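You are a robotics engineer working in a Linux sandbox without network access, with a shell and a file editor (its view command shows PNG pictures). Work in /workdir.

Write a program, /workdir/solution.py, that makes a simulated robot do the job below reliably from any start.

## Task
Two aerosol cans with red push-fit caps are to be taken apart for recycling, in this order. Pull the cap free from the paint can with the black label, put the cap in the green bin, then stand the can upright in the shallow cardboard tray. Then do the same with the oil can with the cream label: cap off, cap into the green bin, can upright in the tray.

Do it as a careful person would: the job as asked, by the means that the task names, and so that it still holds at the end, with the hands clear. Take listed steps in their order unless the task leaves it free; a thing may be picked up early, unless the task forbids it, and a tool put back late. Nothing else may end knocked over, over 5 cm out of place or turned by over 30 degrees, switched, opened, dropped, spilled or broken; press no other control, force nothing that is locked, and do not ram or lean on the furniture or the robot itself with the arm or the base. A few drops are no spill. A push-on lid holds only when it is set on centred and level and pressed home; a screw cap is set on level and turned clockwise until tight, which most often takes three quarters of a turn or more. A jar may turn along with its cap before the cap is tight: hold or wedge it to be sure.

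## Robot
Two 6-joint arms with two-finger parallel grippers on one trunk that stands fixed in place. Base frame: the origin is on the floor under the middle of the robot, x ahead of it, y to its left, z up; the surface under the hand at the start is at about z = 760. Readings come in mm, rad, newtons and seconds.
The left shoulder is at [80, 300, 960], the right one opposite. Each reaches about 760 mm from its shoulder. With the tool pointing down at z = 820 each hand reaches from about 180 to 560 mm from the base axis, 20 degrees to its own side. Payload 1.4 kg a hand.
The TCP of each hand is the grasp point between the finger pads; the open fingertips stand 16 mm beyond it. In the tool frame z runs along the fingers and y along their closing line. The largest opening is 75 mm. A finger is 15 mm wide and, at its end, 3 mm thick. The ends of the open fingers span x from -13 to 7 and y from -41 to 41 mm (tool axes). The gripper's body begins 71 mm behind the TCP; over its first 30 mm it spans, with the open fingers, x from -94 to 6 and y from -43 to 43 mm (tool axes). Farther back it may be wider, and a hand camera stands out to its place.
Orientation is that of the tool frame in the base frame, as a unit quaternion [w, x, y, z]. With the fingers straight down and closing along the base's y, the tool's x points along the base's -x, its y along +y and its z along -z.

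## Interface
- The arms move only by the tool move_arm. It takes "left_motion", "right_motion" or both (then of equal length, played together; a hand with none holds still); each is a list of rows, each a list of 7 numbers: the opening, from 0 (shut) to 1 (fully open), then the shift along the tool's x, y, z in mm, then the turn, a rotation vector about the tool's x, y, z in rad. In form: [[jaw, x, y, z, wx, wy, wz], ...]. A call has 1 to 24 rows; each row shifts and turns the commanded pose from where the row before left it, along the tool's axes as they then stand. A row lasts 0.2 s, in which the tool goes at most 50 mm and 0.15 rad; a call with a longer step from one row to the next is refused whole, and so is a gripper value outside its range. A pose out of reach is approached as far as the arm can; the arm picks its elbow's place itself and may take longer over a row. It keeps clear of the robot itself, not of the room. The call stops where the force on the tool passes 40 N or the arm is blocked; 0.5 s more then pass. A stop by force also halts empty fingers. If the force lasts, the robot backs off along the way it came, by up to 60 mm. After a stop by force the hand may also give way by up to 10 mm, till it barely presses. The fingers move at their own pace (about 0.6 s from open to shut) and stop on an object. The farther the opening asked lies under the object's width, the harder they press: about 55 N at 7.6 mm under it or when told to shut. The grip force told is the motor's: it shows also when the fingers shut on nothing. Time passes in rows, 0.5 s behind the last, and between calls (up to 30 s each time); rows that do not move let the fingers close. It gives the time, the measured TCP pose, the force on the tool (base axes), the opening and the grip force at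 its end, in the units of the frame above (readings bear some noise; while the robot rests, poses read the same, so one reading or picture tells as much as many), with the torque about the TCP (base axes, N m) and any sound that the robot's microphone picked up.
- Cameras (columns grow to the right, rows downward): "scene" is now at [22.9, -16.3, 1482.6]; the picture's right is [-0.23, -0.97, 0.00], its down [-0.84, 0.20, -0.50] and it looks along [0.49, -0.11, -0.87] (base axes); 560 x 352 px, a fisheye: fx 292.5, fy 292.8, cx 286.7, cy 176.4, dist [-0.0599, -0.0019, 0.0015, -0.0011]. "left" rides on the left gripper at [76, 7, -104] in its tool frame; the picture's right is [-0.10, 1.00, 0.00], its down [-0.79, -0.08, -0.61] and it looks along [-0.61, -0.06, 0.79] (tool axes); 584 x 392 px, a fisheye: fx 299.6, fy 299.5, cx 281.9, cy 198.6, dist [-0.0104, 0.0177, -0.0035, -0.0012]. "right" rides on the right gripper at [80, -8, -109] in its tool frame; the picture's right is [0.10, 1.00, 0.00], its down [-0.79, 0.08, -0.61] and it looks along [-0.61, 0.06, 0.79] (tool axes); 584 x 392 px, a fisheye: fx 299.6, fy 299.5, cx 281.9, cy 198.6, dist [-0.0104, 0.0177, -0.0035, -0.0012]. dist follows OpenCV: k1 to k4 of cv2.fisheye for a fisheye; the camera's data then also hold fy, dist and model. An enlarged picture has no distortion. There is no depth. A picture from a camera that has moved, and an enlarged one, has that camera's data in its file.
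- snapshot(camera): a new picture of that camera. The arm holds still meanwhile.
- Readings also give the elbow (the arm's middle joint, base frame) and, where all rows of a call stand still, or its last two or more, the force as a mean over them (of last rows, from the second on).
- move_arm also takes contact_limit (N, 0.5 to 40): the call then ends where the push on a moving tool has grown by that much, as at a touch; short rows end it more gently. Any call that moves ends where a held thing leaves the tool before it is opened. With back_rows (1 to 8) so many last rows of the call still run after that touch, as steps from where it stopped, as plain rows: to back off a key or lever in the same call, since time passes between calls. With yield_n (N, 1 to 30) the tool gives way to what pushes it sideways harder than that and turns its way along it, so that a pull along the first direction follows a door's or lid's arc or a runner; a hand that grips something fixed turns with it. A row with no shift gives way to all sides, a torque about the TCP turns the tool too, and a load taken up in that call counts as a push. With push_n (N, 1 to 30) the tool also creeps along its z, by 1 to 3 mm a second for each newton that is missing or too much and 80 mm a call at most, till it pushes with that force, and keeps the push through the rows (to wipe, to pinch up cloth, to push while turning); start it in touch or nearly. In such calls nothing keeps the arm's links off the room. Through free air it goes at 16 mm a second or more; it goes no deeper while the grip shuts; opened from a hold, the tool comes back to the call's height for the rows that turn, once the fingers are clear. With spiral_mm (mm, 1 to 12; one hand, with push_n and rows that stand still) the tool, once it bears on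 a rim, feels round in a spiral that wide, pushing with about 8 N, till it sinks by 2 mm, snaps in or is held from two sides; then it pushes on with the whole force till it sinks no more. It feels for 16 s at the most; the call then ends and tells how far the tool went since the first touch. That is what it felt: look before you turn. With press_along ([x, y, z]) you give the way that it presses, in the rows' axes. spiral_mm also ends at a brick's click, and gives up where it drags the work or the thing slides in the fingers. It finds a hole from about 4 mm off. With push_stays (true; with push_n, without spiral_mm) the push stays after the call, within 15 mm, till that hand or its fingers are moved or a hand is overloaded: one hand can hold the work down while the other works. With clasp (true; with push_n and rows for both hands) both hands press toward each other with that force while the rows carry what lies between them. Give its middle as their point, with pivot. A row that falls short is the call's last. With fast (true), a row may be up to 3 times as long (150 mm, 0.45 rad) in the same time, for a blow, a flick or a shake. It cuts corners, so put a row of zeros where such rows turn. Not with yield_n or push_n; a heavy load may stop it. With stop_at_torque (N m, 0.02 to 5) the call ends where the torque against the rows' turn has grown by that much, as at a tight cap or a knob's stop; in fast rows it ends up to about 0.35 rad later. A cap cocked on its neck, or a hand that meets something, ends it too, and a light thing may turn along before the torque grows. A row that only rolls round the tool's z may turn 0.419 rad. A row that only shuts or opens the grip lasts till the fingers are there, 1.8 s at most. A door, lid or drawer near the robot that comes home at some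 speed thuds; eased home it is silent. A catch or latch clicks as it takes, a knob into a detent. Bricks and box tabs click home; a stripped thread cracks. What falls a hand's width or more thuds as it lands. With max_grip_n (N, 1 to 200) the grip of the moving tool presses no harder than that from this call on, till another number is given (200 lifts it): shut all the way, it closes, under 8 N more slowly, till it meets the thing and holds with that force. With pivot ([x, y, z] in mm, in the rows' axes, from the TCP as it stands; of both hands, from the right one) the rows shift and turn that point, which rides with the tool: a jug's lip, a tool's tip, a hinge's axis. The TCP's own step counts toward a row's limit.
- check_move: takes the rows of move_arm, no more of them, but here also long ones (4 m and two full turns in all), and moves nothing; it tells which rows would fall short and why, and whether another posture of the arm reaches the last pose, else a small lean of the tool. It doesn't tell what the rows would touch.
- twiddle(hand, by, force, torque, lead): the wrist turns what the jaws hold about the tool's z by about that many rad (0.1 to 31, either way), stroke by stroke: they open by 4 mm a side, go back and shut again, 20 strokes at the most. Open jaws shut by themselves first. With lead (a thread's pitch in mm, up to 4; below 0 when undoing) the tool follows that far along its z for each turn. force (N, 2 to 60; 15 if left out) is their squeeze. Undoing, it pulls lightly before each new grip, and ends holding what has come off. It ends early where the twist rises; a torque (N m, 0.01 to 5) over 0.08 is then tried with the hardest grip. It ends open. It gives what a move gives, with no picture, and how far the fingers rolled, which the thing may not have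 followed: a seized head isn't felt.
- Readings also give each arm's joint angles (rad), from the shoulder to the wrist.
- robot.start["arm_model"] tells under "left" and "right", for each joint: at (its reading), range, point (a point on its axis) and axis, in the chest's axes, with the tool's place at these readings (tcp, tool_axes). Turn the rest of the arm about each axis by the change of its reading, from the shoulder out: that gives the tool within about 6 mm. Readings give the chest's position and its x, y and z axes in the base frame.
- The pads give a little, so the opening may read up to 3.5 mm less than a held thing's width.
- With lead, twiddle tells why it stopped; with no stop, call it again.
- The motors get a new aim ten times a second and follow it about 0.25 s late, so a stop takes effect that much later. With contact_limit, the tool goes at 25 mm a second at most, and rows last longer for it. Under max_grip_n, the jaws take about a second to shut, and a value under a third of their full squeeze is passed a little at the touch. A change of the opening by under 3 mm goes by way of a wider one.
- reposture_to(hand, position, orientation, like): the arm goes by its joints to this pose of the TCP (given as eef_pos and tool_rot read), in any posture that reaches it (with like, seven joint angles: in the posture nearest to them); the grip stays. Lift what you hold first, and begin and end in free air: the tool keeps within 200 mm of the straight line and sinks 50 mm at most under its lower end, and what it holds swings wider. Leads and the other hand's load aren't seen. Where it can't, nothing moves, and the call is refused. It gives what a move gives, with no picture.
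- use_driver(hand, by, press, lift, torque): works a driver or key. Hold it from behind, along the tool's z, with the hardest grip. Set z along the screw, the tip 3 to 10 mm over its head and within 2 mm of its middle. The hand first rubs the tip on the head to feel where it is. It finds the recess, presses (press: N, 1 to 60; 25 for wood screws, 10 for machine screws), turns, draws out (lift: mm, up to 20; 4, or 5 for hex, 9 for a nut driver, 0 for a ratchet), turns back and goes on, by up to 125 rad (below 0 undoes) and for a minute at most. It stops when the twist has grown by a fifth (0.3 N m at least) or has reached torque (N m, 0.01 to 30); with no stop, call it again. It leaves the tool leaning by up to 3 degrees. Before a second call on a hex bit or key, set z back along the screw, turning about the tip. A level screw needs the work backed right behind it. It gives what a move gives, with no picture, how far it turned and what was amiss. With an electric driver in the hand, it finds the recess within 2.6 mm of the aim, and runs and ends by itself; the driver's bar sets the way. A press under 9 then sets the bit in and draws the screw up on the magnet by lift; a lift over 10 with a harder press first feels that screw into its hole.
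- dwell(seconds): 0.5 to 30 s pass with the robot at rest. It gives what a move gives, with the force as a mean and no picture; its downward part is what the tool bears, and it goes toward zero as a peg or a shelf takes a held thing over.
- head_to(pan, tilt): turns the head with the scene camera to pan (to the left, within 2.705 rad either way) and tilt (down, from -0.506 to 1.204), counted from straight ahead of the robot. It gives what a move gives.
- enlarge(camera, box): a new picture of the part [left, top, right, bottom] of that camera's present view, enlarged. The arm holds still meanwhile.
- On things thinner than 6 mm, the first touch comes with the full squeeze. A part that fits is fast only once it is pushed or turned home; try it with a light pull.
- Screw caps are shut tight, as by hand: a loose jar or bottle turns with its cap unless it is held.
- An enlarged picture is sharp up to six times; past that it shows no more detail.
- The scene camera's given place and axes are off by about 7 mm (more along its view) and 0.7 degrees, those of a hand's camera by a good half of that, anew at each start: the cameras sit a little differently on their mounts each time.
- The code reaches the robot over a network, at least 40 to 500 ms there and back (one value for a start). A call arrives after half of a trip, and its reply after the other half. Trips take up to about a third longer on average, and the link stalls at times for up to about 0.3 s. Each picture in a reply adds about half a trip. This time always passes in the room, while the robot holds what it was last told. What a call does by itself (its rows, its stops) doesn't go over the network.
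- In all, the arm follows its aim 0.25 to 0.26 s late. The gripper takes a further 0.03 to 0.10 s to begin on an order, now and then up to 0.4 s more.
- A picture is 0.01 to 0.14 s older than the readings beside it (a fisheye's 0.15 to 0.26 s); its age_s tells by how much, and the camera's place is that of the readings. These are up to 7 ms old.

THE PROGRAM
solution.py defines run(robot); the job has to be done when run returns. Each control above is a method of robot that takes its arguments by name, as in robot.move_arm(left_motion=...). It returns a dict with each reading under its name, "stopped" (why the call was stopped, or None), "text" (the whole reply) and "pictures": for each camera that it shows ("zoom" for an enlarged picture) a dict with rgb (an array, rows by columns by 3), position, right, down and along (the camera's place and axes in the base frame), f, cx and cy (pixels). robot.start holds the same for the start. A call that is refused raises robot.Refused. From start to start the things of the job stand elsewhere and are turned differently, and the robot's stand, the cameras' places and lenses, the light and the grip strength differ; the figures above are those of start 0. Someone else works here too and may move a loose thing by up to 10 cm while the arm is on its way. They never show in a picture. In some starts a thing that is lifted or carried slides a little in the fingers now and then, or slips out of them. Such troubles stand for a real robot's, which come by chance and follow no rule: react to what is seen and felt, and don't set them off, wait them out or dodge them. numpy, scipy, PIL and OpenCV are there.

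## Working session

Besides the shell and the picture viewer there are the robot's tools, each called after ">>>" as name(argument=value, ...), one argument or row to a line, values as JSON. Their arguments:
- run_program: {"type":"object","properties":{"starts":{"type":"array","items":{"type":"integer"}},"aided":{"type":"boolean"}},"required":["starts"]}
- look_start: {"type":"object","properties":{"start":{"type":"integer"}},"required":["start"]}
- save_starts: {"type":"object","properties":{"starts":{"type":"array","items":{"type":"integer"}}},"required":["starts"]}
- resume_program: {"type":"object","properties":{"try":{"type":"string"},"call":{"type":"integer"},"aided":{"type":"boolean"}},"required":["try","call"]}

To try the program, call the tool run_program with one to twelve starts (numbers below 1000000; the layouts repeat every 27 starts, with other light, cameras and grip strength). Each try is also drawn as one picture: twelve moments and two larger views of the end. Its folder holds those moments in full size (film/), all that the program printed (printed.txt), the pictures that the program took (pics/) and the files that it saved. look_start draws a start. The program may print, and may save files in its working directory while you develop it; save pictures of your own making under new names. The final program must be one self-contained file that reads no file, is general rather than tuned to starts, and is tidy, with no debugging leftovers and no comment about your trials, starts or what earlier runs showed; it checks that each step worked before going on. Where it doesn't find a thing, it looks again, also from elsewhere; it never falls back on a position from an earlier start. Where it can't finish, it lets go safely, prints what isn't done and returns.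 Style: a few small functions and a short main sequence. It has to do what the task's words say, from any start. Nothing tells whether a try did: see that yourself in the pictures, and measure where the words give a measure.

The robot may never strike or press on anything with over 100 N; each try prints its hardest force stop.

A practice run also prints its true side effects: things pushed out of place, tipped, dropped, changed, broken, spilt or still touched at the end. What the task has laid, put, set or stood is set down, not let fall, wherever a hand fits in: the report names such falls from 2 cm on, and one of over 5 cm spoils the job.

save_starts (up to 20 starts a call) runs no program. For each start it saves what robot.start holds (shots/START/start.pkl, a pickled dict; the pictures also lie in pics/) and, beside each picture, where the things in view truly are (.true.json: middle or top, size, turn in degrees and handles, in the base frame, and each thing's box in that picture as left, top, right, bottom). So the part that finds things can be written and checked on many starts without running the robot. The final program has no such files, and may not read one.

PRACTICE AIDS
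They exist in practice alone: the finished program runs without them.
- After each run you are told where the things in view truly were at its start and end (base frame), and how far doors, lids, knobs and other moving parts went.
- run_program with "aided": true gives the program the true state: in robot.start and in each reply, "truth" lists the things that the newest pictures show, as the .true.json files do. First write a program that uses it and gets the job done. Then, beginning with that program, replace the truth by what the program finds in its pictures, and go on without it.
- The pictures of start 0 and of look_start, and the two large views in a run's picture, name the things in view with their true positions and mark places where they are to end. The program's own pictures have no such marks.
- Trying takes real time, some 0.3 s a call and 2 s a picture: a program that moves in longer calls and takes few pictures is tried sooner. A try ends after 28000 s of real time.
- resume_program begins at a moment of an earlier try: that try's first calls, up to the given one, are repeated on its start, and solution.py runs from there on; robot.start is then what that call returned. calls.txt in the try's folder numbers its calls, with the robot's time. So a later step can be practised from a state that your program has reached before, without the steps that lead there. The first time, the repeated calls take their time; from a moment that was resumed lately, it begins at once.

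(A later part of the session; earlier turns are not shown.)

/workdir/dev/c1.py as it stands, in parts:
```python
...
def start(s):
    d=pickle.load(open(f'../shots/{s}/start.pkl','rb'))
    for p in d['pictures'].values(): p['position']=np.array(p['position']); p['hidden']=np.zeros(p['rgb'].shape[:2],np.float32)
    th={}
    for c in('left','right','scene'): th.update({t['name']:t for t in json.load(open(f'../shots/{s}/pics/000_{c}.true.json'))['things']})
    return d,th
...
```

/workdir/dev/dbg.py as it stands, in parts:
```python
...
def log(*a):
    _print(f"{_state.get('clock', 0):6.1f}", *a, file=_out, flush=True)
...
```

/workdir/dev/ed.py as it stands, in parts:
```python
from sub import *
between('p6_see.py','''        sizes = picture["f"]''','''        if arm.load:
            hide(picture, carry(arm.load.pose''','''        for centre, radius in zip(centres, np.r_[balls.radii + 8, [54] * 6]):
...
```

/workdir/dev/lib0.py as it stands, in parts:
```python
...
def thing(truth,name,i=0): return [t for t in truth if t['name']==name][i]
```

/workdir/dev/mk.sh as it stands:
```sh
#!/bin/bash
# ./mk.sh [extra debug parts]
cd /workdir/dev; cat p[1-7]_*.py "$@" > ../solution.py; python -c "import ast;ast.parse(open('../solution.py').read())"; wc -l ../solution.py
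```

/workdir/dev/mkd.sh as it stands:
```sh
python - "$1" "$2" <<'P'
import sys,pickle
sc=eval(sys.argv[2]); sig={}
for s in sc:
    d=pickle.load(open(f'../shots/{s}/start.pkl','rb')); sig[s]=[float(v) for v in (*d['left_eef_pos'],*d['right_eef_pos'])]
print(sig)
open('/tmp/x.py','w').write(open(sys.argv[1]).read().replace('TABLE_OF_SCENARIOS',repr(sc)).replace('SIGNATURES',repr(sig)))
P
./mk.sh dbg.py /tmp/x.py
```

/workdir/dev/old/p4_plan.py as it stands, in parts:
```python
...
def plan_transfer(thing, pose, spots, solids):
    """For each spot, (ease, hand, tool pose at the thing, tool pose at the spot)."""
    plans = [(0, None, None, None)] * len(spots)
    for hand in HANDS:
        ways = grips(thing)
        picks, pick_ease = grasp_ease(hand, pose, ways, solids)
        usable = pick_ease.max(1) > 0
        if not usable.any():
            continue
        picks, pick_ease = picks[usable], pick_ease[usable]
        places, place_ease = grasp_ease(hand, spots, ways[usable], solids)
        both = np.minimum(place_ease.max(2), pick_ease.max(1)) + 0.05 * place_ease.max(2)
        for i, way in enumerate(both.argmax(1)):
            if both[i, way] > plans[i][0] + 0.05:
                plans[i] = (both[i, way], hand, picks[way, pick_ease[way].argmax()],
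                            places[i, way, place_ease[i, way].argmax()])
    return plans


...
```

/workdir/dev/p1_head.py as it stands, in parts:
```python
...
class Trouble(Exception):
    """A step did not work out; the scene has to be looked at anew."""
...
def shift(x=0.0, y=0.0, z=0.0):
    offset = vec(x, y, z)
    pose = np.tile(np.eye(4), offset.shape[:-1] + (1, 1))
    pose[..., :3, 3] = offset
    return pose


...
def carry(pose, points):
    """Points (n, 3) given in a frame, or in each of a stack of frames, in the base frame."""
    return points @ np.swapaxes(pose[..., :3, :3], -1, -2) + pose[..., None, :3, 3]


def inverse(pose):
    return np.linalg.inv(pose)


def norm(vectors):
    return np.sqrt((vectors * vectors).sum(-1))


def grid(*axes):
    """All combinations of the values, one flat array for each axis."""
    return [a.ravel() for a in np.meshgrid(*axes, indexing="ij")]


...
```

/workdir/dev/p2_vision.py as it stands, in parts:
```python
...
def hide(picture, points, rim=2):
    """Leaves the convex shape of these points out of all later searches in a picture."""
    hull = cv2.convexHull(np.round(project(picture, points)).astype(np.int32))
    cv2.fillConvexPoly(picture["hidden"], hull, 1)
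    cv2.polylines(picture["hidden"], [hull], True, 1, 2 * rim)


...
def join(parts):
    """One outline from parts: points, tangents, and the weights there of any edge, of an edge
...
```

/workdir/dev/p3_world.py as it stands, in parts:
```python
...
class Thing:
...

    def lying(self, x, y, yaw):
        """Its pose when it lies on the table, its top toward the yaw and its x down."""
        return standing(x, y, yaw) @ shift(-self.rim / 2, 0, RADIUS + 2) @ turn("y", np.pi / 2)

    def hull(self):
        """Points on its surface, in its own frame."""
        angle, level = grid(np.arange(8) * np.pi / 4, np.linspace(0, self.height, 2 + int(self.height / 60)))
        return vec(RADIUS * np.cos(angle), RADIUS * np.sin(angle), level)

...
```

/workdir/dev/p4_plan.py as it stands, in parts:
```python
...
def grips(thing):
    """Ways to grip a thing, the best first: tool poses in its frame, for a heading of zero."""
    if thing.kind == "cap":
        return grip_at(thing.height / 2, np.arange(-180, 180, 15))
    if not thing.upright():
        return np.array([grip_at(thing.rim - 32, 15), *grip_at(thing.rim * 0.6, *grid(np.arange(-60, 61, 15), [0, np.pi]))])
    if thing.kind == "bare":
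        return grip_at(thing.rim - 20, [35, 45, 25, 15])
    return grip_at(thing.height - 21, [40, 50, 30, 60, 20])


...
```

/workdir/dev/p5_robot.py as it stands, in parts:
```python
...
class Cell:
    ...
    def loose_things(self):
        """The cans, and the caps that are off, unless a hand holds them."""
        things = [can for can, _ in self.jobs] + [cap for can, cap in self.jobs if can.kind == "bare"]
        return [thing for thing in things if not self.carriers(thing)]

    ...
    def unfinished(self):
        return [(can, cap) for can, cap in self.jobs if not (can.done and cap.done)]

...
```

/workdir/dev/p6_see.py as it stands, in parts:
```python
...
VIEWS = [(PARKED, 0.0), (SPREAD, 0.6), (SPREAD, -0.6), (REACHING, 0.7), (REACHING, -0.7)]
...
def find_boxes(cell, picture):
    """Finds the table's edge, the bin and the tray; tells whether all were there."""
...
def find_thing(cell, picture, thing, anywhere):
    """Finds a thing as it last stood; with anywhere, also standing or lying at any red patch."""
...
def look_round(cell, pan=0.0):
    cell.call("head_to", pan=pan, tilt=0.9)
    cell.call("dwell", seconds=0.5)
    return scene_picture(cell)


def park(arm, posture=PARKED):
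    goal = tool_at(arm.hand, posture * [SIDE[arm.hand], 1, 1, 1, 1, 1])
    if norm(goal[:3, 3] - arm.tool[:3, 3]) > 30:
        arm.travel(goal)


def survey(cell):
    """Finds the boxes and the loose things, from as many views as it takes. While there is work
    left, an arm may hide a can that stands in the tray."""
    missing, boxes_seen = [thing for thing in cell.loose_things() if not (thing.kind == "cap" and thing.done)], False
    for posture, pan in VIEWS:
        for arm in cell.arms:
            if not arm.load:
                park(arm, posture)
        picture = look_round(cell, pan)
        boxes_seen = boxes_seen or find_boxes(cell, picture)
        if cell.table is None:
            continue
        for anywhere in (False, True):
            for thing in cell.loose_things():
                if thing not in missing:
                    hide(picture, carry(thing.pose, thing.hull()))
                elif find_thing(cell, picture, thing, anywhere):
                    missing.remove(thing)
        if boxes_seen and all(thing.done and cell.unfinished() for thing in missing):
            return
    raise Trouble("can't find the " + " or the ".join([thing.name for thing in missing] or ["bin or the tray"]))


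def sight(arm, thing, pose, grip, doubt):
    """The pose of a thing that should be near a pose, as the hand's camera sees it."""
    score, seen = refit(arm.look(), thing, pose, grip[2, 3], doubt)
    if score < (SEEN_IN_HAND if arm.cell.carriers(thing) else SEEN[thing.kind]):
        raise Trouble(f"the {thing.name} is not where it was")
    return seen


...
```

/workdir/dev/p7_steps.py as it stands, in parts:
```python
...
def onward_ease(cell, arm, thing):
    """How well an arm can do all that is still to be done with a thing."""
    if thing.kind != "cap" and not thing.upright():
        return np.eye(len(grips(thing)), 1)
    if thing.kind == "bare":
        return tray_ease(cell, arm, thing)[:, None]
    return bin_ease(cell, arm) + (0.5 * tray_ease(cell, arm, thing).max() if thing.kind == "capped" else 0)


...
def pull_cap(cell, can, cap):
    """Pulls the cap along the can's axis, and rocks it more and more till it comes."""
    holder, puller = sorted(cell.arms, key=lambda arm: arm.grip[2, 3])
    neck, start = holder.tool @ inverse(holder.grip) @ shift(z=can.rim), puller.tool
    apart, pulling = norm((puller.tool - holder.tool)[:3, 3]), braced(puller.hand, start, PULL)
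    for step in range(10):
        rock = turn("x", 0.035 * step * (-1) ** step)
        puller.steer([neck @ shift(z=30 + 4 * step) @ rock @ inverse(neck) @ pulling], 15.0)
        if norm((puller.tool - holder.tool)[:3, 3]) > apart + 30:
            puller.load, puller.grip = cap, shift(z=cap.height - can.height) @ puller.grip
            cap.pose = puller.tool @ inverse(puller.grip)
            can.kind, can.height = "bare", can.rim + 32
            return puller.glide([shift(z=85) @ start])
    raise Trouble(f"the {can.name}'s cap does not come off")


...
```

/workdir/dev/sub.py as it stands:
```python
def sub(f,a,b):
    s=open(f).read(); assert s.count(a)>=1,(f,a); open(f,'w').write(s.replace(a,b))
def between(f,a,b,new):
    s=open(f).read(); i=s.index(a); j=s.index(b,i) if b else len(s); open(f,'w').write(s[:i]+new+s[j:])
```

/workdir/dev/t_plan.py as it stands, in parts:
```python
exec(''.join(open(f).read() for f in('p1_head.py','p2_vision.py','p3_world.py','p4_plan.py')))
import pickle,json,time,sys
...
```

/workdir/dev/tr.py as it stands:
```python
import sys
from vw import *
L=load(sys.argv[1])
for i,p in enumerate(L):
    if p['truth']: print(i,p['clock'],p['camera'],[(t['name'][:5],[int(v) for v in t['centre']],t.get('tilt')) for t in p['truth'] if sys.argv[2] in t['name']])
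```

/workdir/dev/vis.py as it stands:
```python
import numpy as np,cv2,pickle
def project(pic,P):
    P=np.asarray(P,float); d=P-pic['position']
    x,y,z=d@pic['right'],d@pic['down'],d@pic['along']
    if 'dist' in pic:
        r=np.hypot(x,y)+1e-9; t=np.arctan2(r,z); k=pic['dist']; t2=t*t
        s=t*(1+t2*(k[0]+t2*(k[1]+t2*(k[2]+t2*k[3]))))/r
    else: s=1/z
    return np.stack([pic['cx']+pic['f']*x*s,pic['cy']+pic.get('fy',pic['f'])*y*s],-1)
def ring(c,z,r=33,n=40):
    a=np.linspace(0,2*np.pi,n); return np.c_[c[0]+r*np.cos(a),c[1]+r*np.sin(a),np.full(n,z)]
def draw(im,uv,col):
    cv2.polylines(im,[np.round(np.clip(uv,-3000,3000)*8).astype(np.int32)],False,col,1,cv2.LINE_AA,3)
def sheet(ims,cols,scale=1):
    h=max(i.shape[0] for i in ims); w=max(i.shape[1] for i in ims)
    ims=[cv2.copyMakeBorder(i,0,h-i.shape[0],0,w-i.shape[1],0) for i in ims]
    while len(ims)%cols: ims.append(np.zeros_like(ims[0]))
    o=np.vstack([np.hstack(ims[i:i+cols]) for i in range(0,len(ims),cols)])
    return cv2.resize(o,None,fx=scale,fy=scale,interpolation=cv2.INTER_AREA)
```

>>> run_program(
  starts=[22,25,26,23,20,18],
  aided=true,
)

```text
start 22: the program ran to its end; ended at 1139 s after 559 calls; force stops 0; side effects: none; picture: runs/023_start22/film.png
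truly, at the start (base frame, mm): spray can middle [464.0, -359.0, 849.0], turned 155.0 degrees; lid middle [464.0, -359.0, 933.0], turned 155.0 degrees; bin green top [430.0, 33.0, 764.0], turned 6.0 degrees; small cardboard tray middle [784.0, -26.0, 796.0], turned 72.0 degrees; penetrating oil can middle [506.0, 281.0, 841.0], turned 166.0 degrees; lid middle [506.0, 281.0, 913.0], turned 166.0 degrees; parts bin middle [430.0, 33.0, 822.0], turned 6.0 degrees
truly, at the end (base frame, mm): spray can middle [423.0, -352.0, 849.0], turned -179.0 degrees; lid middle [490.0, -206.0, 786.0], turned 144.0 degrees; bin green top [430.0, 33.0, 764.0], turned 6.0 degrees; small cardboard tray middle [784.0, -26.0, 796.0], turned 72.0 degrees; penetrating oil can middle [506.0, 281.0, 841.0], turned 166.0 degrees; lid middle [506.0, 281.0, 913.0], turned 166.0 degrees; parts bin middle [430.0, 33.0, 822.0], turned 6.0 degrees
the paint can slipped out of the right hand
the paint can slipped out of the right hand
the paint can is not where it was
can't find the paint can
can't find the paint can
can't find the paint can
can't find the paint can
can't find the paint can
can't find the paint can
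can't find the paint can
can't find the paint can
can't find the paint can
Not done: the paint can is not in the tray, the paint can's cap is not in the green bin, the oil can is not in the tray, the oil can's cap is not in the green bin

start 25: the program ran to its end; ended at 425 s after 175 calls; force stops 0; side effects: spray paint tipped; spray paint is still touched; spray paint was dropped, not set down; picture: runs/023_start25/film.png
truly, at the start (base frame, mm): spray can middle [480.0, -367.0, 849.0], turned -45.0 degrees; lid middle [480.0, -367.0, 933.0], turned -45.0 degrees; bin green top [443.0, -50.0, 764.0], turned 0.0 degrees; small cardboard tray middle [787.0, -52.0, 796.0], turned -24.0 degrees; penetrating oil can middle [556.0, 281.0, 841.0], turned 95.0 degrees; lid middle [556.0, 281.0, 913.0], turned 95.0 degrees; parts bin middle [443.0, -50.0, 822.0], turned 0.0 degrees
truly, at the end (base frame, mm): spray can middle [472.0, -342.0, 793.0], turned -90.0 degrees; lid middle [389.0, -341.0, 793.0], turned -90.0 degrees; bin green top [443.0, -50.0, 764.0], turned 0.0 degrees; small cardboard tray middle [787.0, -52.0, 796.0], turned -24.0 degrees; penetrating oil can middle [556.0, 281.0, 841.0], turned 95.0 degrees; lid middle [556.0, 281.0, 913.0], turned 95.0 degrees; parts bin middle [443.0, -50.0, 822.0], turned 0.0 degrees
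the paint can slipped out of the right hand
the paint can is not where it was
the paint can is not where it was
the paint can is not where it was
the paint can is not where it was
the paint can is not where it was
the paint can is not where it was
the paint can is not where it was
the paint can is not where it was
the paint can is not where it was
the paint can is not where it was
the paint can is not where it was
Not done: the paint can is not in the tray, the paint can's cap is not in the green bin, the oil can is not in the tray, the oil can's cap is not in the green bin

start 26: the program ran to its end; ended at 296 s after 117 calls; force stops 0; side effects: none; picture: runs/023_start26/film.png
truly, at the start (base frame, mm): spray can middle [445.0, -393.0, 849.0], turned -79.0 degrees; lid middle [445.0, -393.0, 933.0], turned -79.0 degrees; bin green top [355.0, -142.0, 764.0], turned 13.0 degrees; small cardboard tray middle [761.0, -6.0, 796.0], turned 78.0 degrees; penetrating oil can middle [367.0, 209.0, 841.0], turned 20.0 degrees; lid middle [367.0, 209.0, 913.0], turned 20.0 degrees; parts bin middle [355.0, -142.0, 822.0], turned 13.0 degrees
truly, at the end (base frame, mm): spray can middle [640.0, -84.0, 853.0], turned -10.0 degrees; lid middle [344.0, -214.0, 790.0], turned -38.0 degrees; bin green top [355.0, -142.0, 764.0], turned 14.0 degrees; small cardboard tray middle [761.0, -6.0, 796.0], turned 78.0 degrees; penetrating oil can middle [367.0, 209.0, 841.0], turned 20.0 degrees; lid middle [367.0, 209.0, 913.0], turned 20.0 degrees
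the paint can slipped out of the right hand
CRASH n done")
                               ^^^^^^^^^^^^^^^^^^^^^^^^^^^^^^^^^
Exception: first can done

start 23: the program ran to its end; ended at 639 s after 321 calls; force stops 0; side effects: spray paint/cap on the floor; picture: runs/023_start23/film.png
truly, at the start (base frame, mm): spray can middle [495.0, -218.0, 849.0], turned -154.0 degrees; lid middle [495.0, -218.0, 933.0], turned -154.0 degrees; bin green top [411.0, 52.0, 764.0], turned 14.0 degrees; small cardboard tray middle [794.0, 37.0, 796.0], turned 107.0 degrees; penetrating oil can middle [470.0, 238.0, 841.0], turned -105.0 degrees; lid middle [470.0, 238.0, 913.0], turned -105.0 degrees; parts bin middle [411.0, 52.0, 822.0], turned 14.0 degrees
truly, at the end (base frame, mm): spray can middle [364.0, 292.0, 849.0], turned -164.0 degrees; lid middle [-172.0, -415.0, 33.0], turned 171.0 degrees; bin green top [411.0, 52.0, 764.0], turned 14.0 degrees; small cardboard tray middle [794.0, 37.0, 796.0], turned 107.0 degrees; penetrating oil can middle [470.0, 238.0, 841.0], turned -105.0 degrees; lid middle [470.0, 238.0, 913.0], turned -105.0 degrees; parts bin middle [411.0, 52.0, 822.0], turned 14.0 degrees
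the paint can's cap slipped out of the right hand
can't find the paint can's cap
can't find the paint can's cap
can't find the paint can's cap
can't find the paint can's cap
can't find the paint can's cap
can't find the paint can's cap
can't find the paint can's cap
can't find the paint can's cap
can't find the paint can's cap
can't find the paint can's cap
can't find the paint can's cap
Not done: the paint can is not in the tray, the paint can's cap is not in the green bin, the oil can is not in the tray, the oil can's cap is not in the green bin

start 20: the program ran to its end; ended at 324 s after 124 calls; force stops 0; side effects: none; picture: runs/023_start20/film.png
truly, at the start (base frame, mm): spray can middle [359.0, -81.0, 849.0], turned -94.0 degrees; lid middle [359.0, -81.0, 933.0], turned -94.0 degrees; bin green top [450.0, 97.0, 764.0], turned 0.0 degrees; small cardboard tray middle [777.0, 27.0, 796.0], turned -164.0 degrees; penetrating oil can middle [466.0, 378.0, 841.0], turned -65.0 degrees; lid middle [466.0, 378.0, 913.0], turned -65.0 degrees; parts bin middle [450.0, 97.0, 822.0], turned 0.0 degrees
truly, at the end (base frame, mm): spray can middle [681.0, -121.0, 853.0], turned -81.0 degrees; lid middle [421.0, 177.0, 790.0], turned -155.0 degrees; bin green top [451.0, 100.0, 764.0], turned 0.0 degrees; small cardboard tray middle [777.0, 27.0, 796.0], turned -164.0 degrees; penetrating oil can middle [466.0, 378.0, 841.0], turned -65.0 degrees; lid middle [466.0, 378.0, 913.0], turned -65.0 degrees
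the paint can slipped out of the right hand
CRASH n done")
                               ^^^^^^^^^^^^^^^^^^^^^^^^^^^^^^^^^
Exception: first can done

start 18: the program ran to its end; ended at 345 s after 164 calls; force stops 0; side effects: spray paint tipped; spray paint was dropped, not set down; spray can was let fall 17 cm into its place; picture: runs/023_start18/film.png
truly, at the start (base frame, mm): spray can middle [437.0, -199.0, 849.0], turned -3.0 degrees; lid middle [437.0, -199.0, 933.0], turned -3.0 degrees; bin green top [450.0, -11.0, 764.0], turned 0.0 degrees; small cardboard tray middle [740.0, -11.0, 796.0], turned -90.0 degrees; penetrating oil can middle [435.0, 201.0, 841.0], turned -151.0 degrees; lid middle [435.0, 201.0, 913.0], turned -151.0 degrees; parts bin middle [450.0, -11.0, 822.0], turned 0.0 degrees
truly, at the end (base frame, mm): spray can middle [650.0, -63.0, 797.0], turned 10.0 degrees; lid middle [424.0, 59.0, 790.0], turned -44.0 degrees; bin green top [451.0, -10.0, 764.0], turned 0.0 degrees; small cardboard tray middle [740.0, -11.0, 796.0], turned -90.0 degrees; penetrating oil can middle [435.0, 201.0, 841.0], turned -151.0 degrees; lid middle [435.0, 201.0, 913.0], turned -151.0 degrees
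the paint can slipped out of the right hand
no free hand can grip the paint can
no free hand can grip the paint can
no free hand can grip the paint can
no free hand can grip the paint can
no free hand can grip the paint can
no free hand can grip the paint can
no free hand can grip the paint can
no free hand can grip the paint can
no free hand can grip the paint can
no free hand can grip the paint can
no free hand can grip the paint can
Not done: the paint can is not in the tray, the oil can is not in the tray, the oil can's cap is not in the green bin
```

```bash
cd /workdir/dev; awk '$1<=215' ../runs/023_start22/out.txt | grep -v "mv l\|scene\|fingers" | cut -c1-170 | head -90; python tr.py 023_start22 spray | head -20
```

```text
   1.7 withdraw left
   5.3 withdraw right
   8.4    mv r 11 [ 315.6 -546.9 1030.4] off [-0.2  0.4  6. ] [-0.3 -0.8  0.1] F [-0.  0. -2.] op 75.1
   8.4 survey
  20.4    mv r 21 [  66.8 -595.1 1087.3] off [-0.7  0.2 -1.1] [-0.3 -0.1 -0.6] F [ 1. -2.  3.] op 75.1
  23.2   fit 1 zoom paint can/capped 0.78 [-0.9 -2.6 -0.8  0.5  0.8]
  23.2   fit 1 zoom paint can/capped 0.78 [-0.6 -2.8 -1.1  0.5  0.8]
  23.2   fit 2 zoom oil can/capped 0.86 [-2.3 -2.6  0.7 -0.6  0.6]
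  23.2   fit 2 zoom oil can/capped 0.86 [-2.4 -2.6  0.8 -0.5  0.6]
  23.2 grasp right paint can [ 487. -364.  935.]p40 [  3.   0. 175.]p40
  41.0    mv r 19 [ 402.1 -353.3  999.6] off [4.9 0.6 3.3] [-0.2 -0.8  0.3] F [-3. -0. -2.] op 75.1
  41.0   fit 3 right paint can/capped 0.92 [-11.9   0.5   4.4  -1.4  -2.3]
  41.0   fit 3 right paint can/capped 0.91 [-11.7   0.5   4.3  -1.5  -2.5]
  45.3    mv r 8 [ 444.1 -355.5  975.1] off [ 0.6  0.1 -4.3] [-0.3  0.1  0.3] F [-1.  0.  2.] op 75.1
  46.9    mv r 4 [ 441.  -356.   968.1] off [-0.6 -0.  -4.9] [-0.1  0.4 -0. ] F [-0.  0.  0.] op 75.1
  46.9   fit 4 right paint can/capped 0.71 [-3.6  0.7 -1.5  0.2 -0.5]
  46.9   fit 4 right paint can/capped 0.71 [-3.7  0.7 -1.5  0.3 -0.6]
  50.7    mv r 6 [ 454.5 -358.1  950.7] off [-1.   0.2 -4. ] [ 0.3  0.2 -0.2] F [-1.  1.  2.] op 75.1
  52.8    mv r 6 [ 466.4 -360.2  933.2] off [ 4.  -0.1  1.1] [ 0.2 -0.5 -0. ] F [-3.  0.  0.] op 75.1
  54.4    mv r 4 [ 474.3 -361.3  939.7] off [ 1.1  0.7 -0.2] [ 0.3 -0.2  0. ] F [-4.  1. -1.] op 75.1
  56.1    mv r 1 [ 474.4 -361.3  939.7] off [ 1.   0.7 -0.2] [ 0.3 -0.2  0. ] F [-3.  2.  0.] op 63.4
  58.9    mv r 10 [ 475.7 -361.5  984.3] off [13.6 -1.9 34.5] [-0.9 -6.4  0.1] F [-1.  1. -6.] op 63.4
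  65.3    mv r 15 [ 479.2 -361.7  988.5] off [ 2.  -0.4  8.7] [-0.6 -0.9 -0.1] F [-6. -0. -6.] op 63.4
  65.3 DROP paint can [ 387.9 -365.3  838.7]
  70.2 PRINT the paint can slipped out of the right hand
  72.0 withdraw left
  73.7 withdraw right
  75.2    mv r 1 [ 468.1 -357.8 1030.4] off [-0.1  0.2 -0.9] [0.1 0.2 0. ] F [ 1. -1.  0.] op 75.1
  78.4    mv r 12 [ 449.4 -350.5 1188.7] off [ 1.9 -0.9 -1.7] [-0.  -0.2  0.4] F [ 4. -1.  4.] op 75.1
  78.4 survey
  84.7    mv r 20 [  65.2 -593.8 1088.3] off [ 0.9 -1.1 -2.1] [ 0.2  0.4 -0.4] F [ 0. -1.  3.] op 75.1
  87.4   fit 6 zoom oil can/capped 0.86 [-1.9 -2.3  0.3 -0.6  0.7]
  87.4   fit 6 zoom oil can/capped 0.86 [-1.9 -2.3  0.4 -0.6  0.7]
  87.4   fit 7 zoom paint can/capped 0.70 [ 2.4 -2.  -0.6  0.5 -1.1]
  87.4   fit 7 zoom paint can/capped 0.70 [ 3.3 -2.4  0.1  0.4 -1.2]
  87.4 grasp right paint can [ 512. -364.  792.]p45 [ 3.  0. 91.]p-45
  99.5    mv r 21 [ 435.9 -363.6  870.4] off [ 2.3 -1.2 -4. ] [0.2 0.2 0.3] F [-3. -0. -0.] op 75.1
  99.5   fit 8 right paint can/capped 0.57 [-15.4  -7.8  10.   -3.    9.7]
  99.5   fit 8 right paint can/capped 0.57 [-16.4  -8.2   6.3  -3.1   9.9]
 104.2    mv r 10 [ 495.  -374.7  849.8] off [-0.1 -0.4 -8.4] [0.4 1.2 0.4] F [-4. -0.  1.] op 75.1
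 104.2   fit 9 right paint can/capped 0.58 [-0.  -3.2  3.2 -3.8  2. ]
 104.2   fit 9 right paint can/capped 0.58 [-0.4 -3.7  0.9 -4.   2.1]
 107.8    mv r 6 [ 508.5 -373.7  828.6] off [-1.  -4.3 -9.7] [-0.5  1.3  0.2] F [-4.  2.  2.] op 75.1
 109.4    mv r 4 [ 509.  -374.5  828.6] off [ -2.3  -7.4 -10.9] [-1.2  1.5 -0.4] F [-4.  2.  3.] op 75.1
 111.0    mv r 4 [ 509.1 -375.5  828.5] off [ -3.7  -9.5 -12.1] [-1.8  1.4 -0.8] F [-2.  2.  2.] op 75.1
 112.6    mv r 4 [ 510.  -375.8  828.5] off [ -6.1 -11.3 -13.3] [-2.2  1.6 -1.1] F [0. 1. 4.] op 75.1
 114.6    mv r 6 [ 517.8 -382.3  808.7] off [ -4.3  -4.8 -13.1] [-0.8  1.6 -0.4] F [-4.  2.  3.] op 75.1
 116.2    mv r 4 [ 518.4 -380.5  806. ] off [ -3.2  -0.1 -10.2] [0.1 1.4 0. ] F [-3.  1.  2.] op 75.1
 117.8    mv r 4 [ 518.1 -377.5  806. ] off [-1.8  1.7 -7.3] [0.6 1.  0. ] F [-4.  1.  2.] op 75.1
 119.5    mv r 4 [ 518.4 -377.2  806.9] off [-0.7  3.1 -5.4] [0.8 0.6 0. ] F [-4. -0.  0.] op 75.1
 121.2    mv r 1 [ 521.2 -377.3  808.8] off [-3.5  3.2 -7.3] [0.6 1.  0.2] F [-3.  1.  1.] op 65.9
 124.2    mv r 9 [ 535.7 -380.6  877.8] off [0. 0. 0.] [0. 0. 0.] F [ 0. -1.  0.] op 0.0
 124.2    TEXT ['stopped in row 9 (right hand): the held thing left the tool; the commanded pose is now the measured one']
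 124.2 PRINT the paint can slipped out of the right hand
 126.1 withdraw left
 127.8 withdraw right
 129.2    mv r 1 [ 535.7 -380.4  877.9] off [ 0.  -0.2 -0.1] [0. 0. 0.] F [-1.  0.  0.] op 75.1
 132.6    mv r 13 [ 478.2 -384.8 1060.4] off [-2.7 -1.8  7.1] [-0.1 -0.9  0.3] F [-1.  1. -2.] op 75.1
 132.6 survey
 139.0    mv r 22 [  68.7 -593.5 1087. ] off [-2.6 -1.4 -0.8] [-0.1 -0.3 -0.6] F [ 1. -1.  2.] op 75.1
 141.6   fit 11 zoom oil can/capped 0.86 [-2.3 -2.4  0.4 -0.6  0.6]
 141.6   fit 11 zoom oil can/capped 0.86 [-2.1 -2.3  0.2 -0.6  0.7]
 141.6   fit 12 zoom paint can/capped 0.72 [ 3.  -2.7  0.1 -0.1 -1.4]
 141.6   fit 12 zoom paint can/capped 0.72 [ 2.6 -2.3 -0.2 -0.1 -1.2]
 141.6 grasp right paint can [ 510. -378.  792.]p45 [ 3.  0. 91.]p-45
 154.0    mv r 22 [ 432.4 -385.5  867. ] off [ 3.9 -0.2 -0.6] [-0.2 -0.5  0.6] F [-3.  0.  0.] op 75.1
 154.0   fit 13 right paint can/capped 0.57 [-7.3 -4.6 37.8 -2.1  8.3]
 154.0   fit 13 right paint can/capped 0.55 [-9.8 -5.  22.9 -2.2  8.3]
 159.1    mv r 13 [ 524.9 -381.8  838.6] off [ 0.2 -0.3 -3.5] [-0.1  0.7  0.2] F [-4.  0.  1.] op 75.1
 159.1   fit 14 right paint can/capped 0.56 [ 0.3  0.8  0.  -4.4  1.3]
 159.1   fit 14 right paint can/capped 0.56 [ 0.3  0.9  0.4 -4.4  1.3]
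 163.1    mv r 6 [ 534.  -380.1  817.3] off [ 1.7 -0.2 -3.7] [-0.1  0.4  0.3] F [-4.  2.  1.] op 75.1
 165.1    mv r 6 [ 547.3 -376.8  798.7] off [ 2.3 -0.3 -3.2] [-0.  -0.2 -0.1] F [-5.  1.  1.] op 75.1
 170.9    mv r 1 [ 548.4 -376.   799. ] off [ 1.2 -1.1 -3.5] [-0.1 -0.1 -0.1] F [-4. -0.  1.] op 67.0
 173.6    mv r 9 [ 550.4 -377.7  845.6] off [13.5 -1.6 24.3] [-0.6 -4.1  0.1] F [-0.  1. -5.] op 65.5
 173.6 put_aside right right
 179.8    mv r 20 [ 461.9 -319.1  839.7] off [ 8.6  4.5 12.3] [ 1.6 -3.3  0.3] F [ 2. -1. -3.] op 65.2
 179.8 stand right [ 465. -313.  792.]p45
 179.8 set_down right [ 465. -313.  792.]p45
 182.1    mv r 7 [ 464.6 -311.1  823.2] off [ 8.5  2.6 -1.2] [ 1.4 -2.8  0.8] F [-2. -0.  1.] op 65.0
 183.9    mv r 5 [ 465.7 -312.5  815.6] off [ 7.3  2.  -9.6] [ 1.6 -2.   0.9] F [-4.  2.  6.] op 65.0
 185.5    mv r 4 [ 466.1 -313.3  814.7] off [  5.8   2.2 -17.2] [ 1.6 -1.6  1.2] F [-5.  3. 10.] op 65.0
 187.2    mv r 4 [ 466.1 -312.8  814.5] off [ 0.  -0.5 -2.8] [ 0.7 -0.3  0. ] F [ 3. -1.  3.] op 65.0
 187.2    TEXT ['heard: pop']
 188.8    mv r 1 [ 465.5 -312.4  814.5] off [ 0.6 -0.9 -2.8] [ 0.8 -0.6 -0.2] F [ 1. -0.  1.] op 75.1
 191.4    mv r 9 [ 444.1 -380.3  885.3] off [ 2.2 -2.7  4.5] [-0.6 -0.7 -0.2] F [ 1.  0. -2.] op 75.1
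 191.4 grasp right paint can [ 473. -291.  813.]p72 [  4.   0. 114.]p15
 196.2    mv r 16 [ 466.6 -260.   916.6] off [-0.8  0.3 -3.3] [-0.5  0.1 -0.3] F [1. 0. 0.] op 75.1
 196.2   fit 15 right paint can/capped 0.68 [ 15.    3.5 -37.2   2.4   6.4]
 196.2   fit 15 right paint can/capped 0.74 [ 28.8   1.7 -33.4   0.5  -1.2]
0 23.2 scene [('spray', [464, -359, 849], 0)]
1 23.2 zoom [('spray', [464, -359, 849], 0)]
2 23.2 zoom [('spray', [464, -359, 849], 0)]
3 41.0 right [('spray', [464, -359, 849], 0)]
4 46.9 right [('spray', [464, -359, 849], 0)]
5 87.4 scene [('spray', [491, -361, 793], 90)]
6 87.4 zoom [('spray', [491, -361, 793], 90)]
7 87.4 zoom [('spray', [491, -361, 793], 90)]
8 99.5 right [('spray', [491, -361, 793], 90)]
9 104.2 right [('spray', [491, -361, 793], 90)]
10 141.6 scene [('spray', [489, -375, 793], 90)]
11 141.6 zoom [('spray', [489, -375, 793], 90)]
12 141.6 zoom [('spray', [489, -375, 793], 90)]
13 154.0 right [('spray', [489, -375, 793], 90)]
14 159.1 right [('spray', [489, -375, 793], 90)]
15 196.2 right [('spray', [453, -360, 793], 90)]
16 201.3 right [('spray', [453, -360, 793], 90)]
17 239.4 right [('spray', [423, -352, 849], 0)]
18 254.0 scene [('spray', [423, -352, 849], 0)]
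19 254.0 zoom [('spray', [423, -352, 849], 0)]
```

```bash
cd /workdir/dev; awk '$1>=50 && $1<=125' ../runs/023_start25/out.txt | grep -v "mv l\|fingers" | cut -c1-170 | head -50; python vw.py 023_start25:5-11
```

```text
  51.5    mv r 6 [ 482.8 -365.1  937.1] off [ 3.9 -0.4  1.5] [ 0.3 -0.4 -0.2] F [-4.  0.  0.] op 74.9
  53.0    mv r 4 [ 490.2 -366.7  943.7] off [ 1.  -0.3 -0.6] [ 0.2 -0.  -0.1] F [-1.  0.  0.] op 74.9
  54.5    mv r 4 [ 489.9 -366.7  943.2] off [-1.7 -0.2 -2.2] [0.1 0.3 0.1] F [-1. -0.  1.] op 74.9
  56.1    mv r 1 [ 490.4 -366.7  943.6] off [-2.2 -0.2 -2.6] [0.2 0.4 0.1] F [-0. -1.  1.] op 63.4
  58.7    mv r 10 [ 491.7 -366.8  988.4] off [13.3 -2.3 35.2] [-1.  -6.4  0. ] F [ 0. -0. -7.] op 63.4
  65.0    mv r 14 [ 491.  -366.3  987.5] off [ 7.3 -1.8 41.3] [-1.4 -8.6  0.1] F [ 1.  0. -2.] op 63.4
  65.0 DROP paint can [ 595.8 -365.3  846.8]
  69.3 PRINT the paint can slipped out of the right hand
  71.0 withdraw left
  72.4 withdraw right
  73.7    mv r 1 [ 459.4 -363.2 1024.4] off [ 0.5 -0.3 -0.3] [0.2 0.2 0. ] F [1. 0. 1.] op 74.9
  76.6    mv r 11 [ 361.1 -353.3 1119.1] off [-0.6  0.2  4.8] [ 0.2 -0.1  0.2] F [ 1.  2. -2.] op 74.9
  76.6 survey
  82.7    mv r 21 [  64.6 -594.1 1082.5] off [ 1.5 -0.8  3.7] [0.  0.4 0.2] F [ 1.  1. -2.] op 74.9
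  85.0   fit 5 scene green bin/ 0.82 [449.9 -55.6 -89.9]
  85.0   fit 5 scene tray/ 0.52 [792.  -57.4  65.3]
  85.0   fit 5 scene oil can/capped 0.57 [565.5 274. ]
  85.0   fit 6 zoom oil can/capped 0.72 [  5.3   2.4 -10.5   0.4  -0.5]
  85.0   fit 6 zoom oil can/capped 0.73 [  6.6   3.2 -12.1   0.2  -0.3]
  85.0   fit 6 scene paint can/capped 0.20 [ 322.4 -282. ]
  85.0   fit 6 scene paint can/capped 0.72 [ 490.6 -362.7   -3.2]
  85.0   fit 7 zoom paint can/capped 0.71 [12.7  7.9 -4.4  0.5 -1.5]
  85.0   fit 7 zoom paint can/capped 0.71 [12.   7.5 -4.2  0.6 -1.7]
  85.0 grasp right paint can [ 479. -362.  792.]p45 [ 3.  0. 85.]p45
  95.9    mv r 21 [ 405.4 -360.4  870.5] off [-0.9  1.2 -4.1] [0.1 0.4 0.7] F [-1. -0.  2.] op 74.9
  95.9   fit 8 right paint can/capped 0.65 [ 22.9  -9.4   1.5 -10.8 -23.1]
  95.9   fit 8 right paint can/capped 0.65 [ 21.1  -8.    5.1 -10.3 -22.8]
 101.8    mv r 19 [ 458.4 -359.3  811.1] off [ 0.7  5.1 -3.9] [1.  0.7 1.1] F [-4. -1.  0.] op 74.9
 103.2    mv r 4 [ 459.5 -355.2  811.3] off [ 1.1  4.9 -3.9] [1.  0.8 0.8] F [-3.  0.  1.] op 74.9
 103.2   fit 9 right paint can/capped 0.31 [ 6.2 -0.1  1.7  5.6 -2.8]
 103.2   fit 9 right paint can/capped 0.31 [ 6.7 -0.2 -0.3  5.8 -2.8]
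 103.2 PRINT the paint can is not where it was
 106.6 withdraw left
 108.1 withdraw right
 111.6    mv r 14 [ 422.5 -358.8 1008.6] off [ 0.3 -1.5  5.4] [-0.  -0.7  0.3] F [ 1.  0. -3.] op 74.9
 111.6 survey
 118.0    mv r 23 [  65.2 -593.6 1084.6] off [ 0.9 -1.3  1.6] [-0.4  0.2 -0.4] F [ 1. -0. -1.] op 74.9
 120.3   fit 10 scene green bin/ 0.82 [449.8 -55.7 -89.9]
 120.3   fit 10 scene tray/ 0.52 [792.1 -57.6  65.3]
 120.3   fit 10 scene oil can/capped 0.57 [565.9 274. ]
 120.3   fit 11 zoom oil can/capped 0.73 [  5.8   2.8 -11.7   0.3  -0.2]
 120.3   fit 11 zoom oil can/capped 0.71 [  4.7   2.3 -10.5   0.3  -0.2]
 120.3   fit 11 scene paint can/capped 0.20 [ 323.6 -275.3]
 120.3   fit 11 scene paint can/capped 0.70 [ 491.5 -351.7   -3.2]
 120.3   fit 12 zoom paint can/capped 0.70 [13.2  8.1 -4.9  0.4 -1.7]
 120.3   fit 12 zoom paint can/capped 0.70 [13.3  8.2 -4.9  0.5 -1.8]
 120.3 grasp right paint can [ 480. -351.  792.]p45 [ 3.  0. 85.]p45
```

View /workdir/pics/a.png

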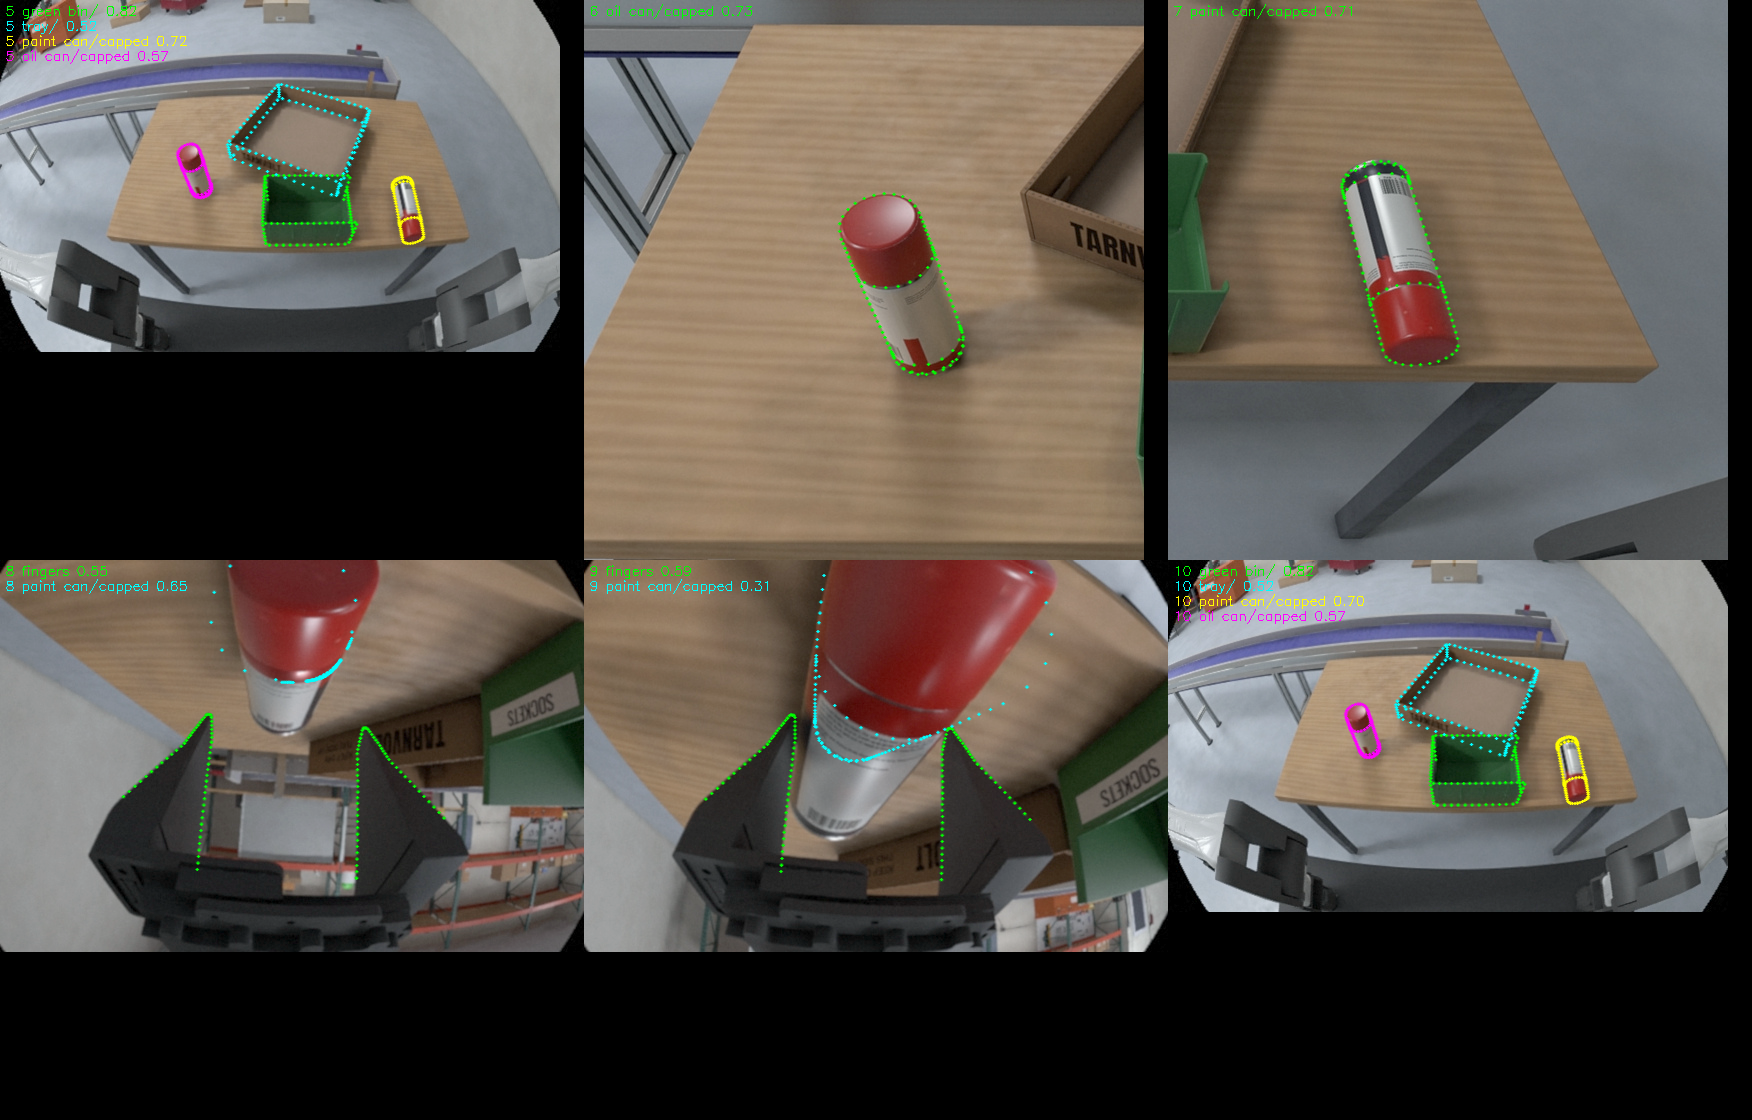

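```bash
cd /workdir/dev; python - <<'E'
from sub import *
sub('p4_plan.py','*grid(np.arange(-60, 61, 15), [0, np.pi]))])','*grid(np.arange(-45, 46, 9), [0, np.pi]))])')
sub('p7_steps.py','''        return np.eye(len(grips(thing)), 1)
''','''        ways = grips(thing)
        return np.eye(len(ways), 1) + 1 - 2 * abs(ways[:, 2:3, 2])
''')
sub('p7_steps.py','''    """How well an arm can do all that is still to be done with a thing."""''','''    """How well an arm can do all that is still to be done with a thing. A fallen can is best
    gripped so that it can be stood up at once, or else squarely from above."""''')
sub('p3_world.py','''    def lying(self''','''    def lose_cap(self, cap):
        cap.pose = self.pose @ shift(z=self.height - cap.height)
        self.kind, self.height = "bare", self.rim + 32

    def lying(self''')
sub('p7_steps.py','''            cap.pose = puller.tool @ inverse(puller.grip)
            can.kind, can.height = "bare", can.rim + 32
''','''            can.lose_cap(cap)
''')
sub('p6_see.py','''            return
    raise Trouble("can't find the "''','''            return
    for can, cap in cell.jobs:
        if can in missing and can.kind == "capped" and can.pose is not None:
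            can.lose_cap(cap)
    raise Trouble("can't find the "''')
sub('p6_see.py','''    left, an arm may hide a can that stands in the tray."""''','''    left, an arm may hide a can that stands in the tray. A can that no longer shows with its
    cap is next looked for without it."""''')
E
grep -n "DROP\|grasp\|put_aside\|PRINT" ../runs/023_start26/out.txt ../runs/023_start20/out.txt | cut -c1-150;  python tr.py 023_start26 spray | sed -n 6,7p;  python tr.py 023_start20 spray | sed -n 12,14p
```

```text
../runs/023_start26/out.txt:32:  23.4 grasp right paint can [ 450. -404.  935.]p40 [  3.   0. 175.]p40
../runs/023_start26/out.txt:47:  66.2 DROP paint can [ 456.9 -305.8  828.2]
../runs/023_start26/out.txt:48:  71.0 PRINT the paint can slipped out of the right hand
../runs/023_start26/out.txt:64:  87.5 grasp right paint can [ 450. -328.  935.]p40 [  3.   0. 175.]p40
../runs/023_start26/out.txt:77: 120.9 grasp left paint can [ 492. -154.  940.]p-0 [ 4.  0. 29.]p-0
../runs/023_start26/out.txt:117: 202.8 grasp right paint can [ 512. -116. 1057.]p35 [  3.   0. 125.]p35
../runs/023_start20/out.txt:32:  24.0 grasp right paint can [370. -75. 935.]p40 [  3.   0. 175.]p40
../runs/023_start20/out.txt:48:  69.1 grasp left paint can [ 398. -191.  930.]p-1 [ 4.  0. 29.]p-0
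../runs/023_start20/out.txt:93: 170.6 grasp right paint can [ 412. -161. 1022.]p14 [  4.   0. 126.]p15
../runs/023_start20/out.txt:114: 216.0 DROP paint can [ 527.4 -147.5  881. ]
../runs/023_start20/out.txt:115: 220.5 PRINT the paint can slipped out of the right hand
../runs/023_start20/out.txt:132: 240.8 grasp right paint can [ 512. -144.  885.]p25 [  4.   0. 125.]p25
5 87.5 scene [('spray', [444, -318, 849], 0)]
6 87.5 zoom [('spray', [444, -318, 849], 0)]
11 240.8 scene [('spray', [516, -156, 849], 0)]
12 240.8 zoom [('spray', [516, -156, 849], 0)]
13 240.8 zoom [('spray', [516, -156, 849], 0)]
```

```bash
cd /workdir/dev; python - <<'E'
from sub import *
between('p6_see.py','def survey(cell):','def sight(','''def survey(cell):
    """Finds the boxes and the loose things, from as many views as it takes. An arm may hide
    what has been seen before and is not needed next."""
    missing, boxes_seen = [thing for thing in cell.loose_things() if not (thing.kind == "cap" and thing.done)], False
    for posture, pan in VIEWS:
        for arm in cell.arms:
            if not arm.load:
                park(arm, posture)
        picture = look_round(cell, pan)
        boxes_seen = boxes_seen or find_boxes(cell, picture)
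        for anywhere in (False, True) if cell.table is not None else ():
            for thing in cell.loose_things():
                if thing not in missing:
                    hide(picture, carry(thing.pose, thing.hull()))
                elif find_thing(cell, picture, thing, anywhere):
                    missing.remove(thing)
        needed = [thing for thing in missing if thing.pose is None or not cell.unfinished() or thing in cell.unfinished()[0]]
        if boxes_seen and not needed:
            return
    for can, cap in cell.jobs:
        if can in needed and can.kind == "capped" and can.pose is not None:
            can.lose_cap(cap)  # it may have come off in a fall
    raise Trouble("can't find the " + " or the ".join([thing.name for thing in needed] or ["bin or the tray"]))


''')
E
cat > x_move.py <<'E'


SCEN = TABLE_OF_SCENARIOS
SIG = SIGNATURES
_survey, _n = survey, [0]
def survey(cell):
    _survey(cell); _n[0] += 1
    sig = np.r_[cell.robot.start["left_eef_pos"], cell.robot.start["right_eef_pos"]]
    for k, what, dx, dy in SCEN[min(SCEN, key=lambda s: norm(np.array(SIG[s]) - sig))]:
        if k == _n[0]:
            thing = dict(paint=cell.jobs[0][0], oil=cell.jobs[1][0], bin=cell.bin, tray=cell.tray)[what]
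            thing.pose = shift(dx, dy) @ thing.pose; log("PRINT believed place shifted", what, dx, dy)
_recycle = recycle
def recycle(cell, can, cap):
    if can is cell.jobs[1][0]: raise Exception("first can done")
    return _recycle(cell, can, cap)
E
./mkd.sh x_drop.py "{22:('capped',1,0,45,0),25:('capped',1,0,45,180),26:('capped',1,0,50,-60),23:('bare',3,0.1,50,-120)}"
```

```text
{22: [307.3, 300.8, 884.9, 316.3, -546.9, 886.4], 25: [394.0, 300.3, 889.5, 309.2, -553.3, 886.3], 26: [397.4, 299.5, 884.4, 282.6, -579.9, 881.8], 23: [301.3, 301.9, 886.1, 305.5, -299.8, 883.9]}
1483 ../solution.py
```

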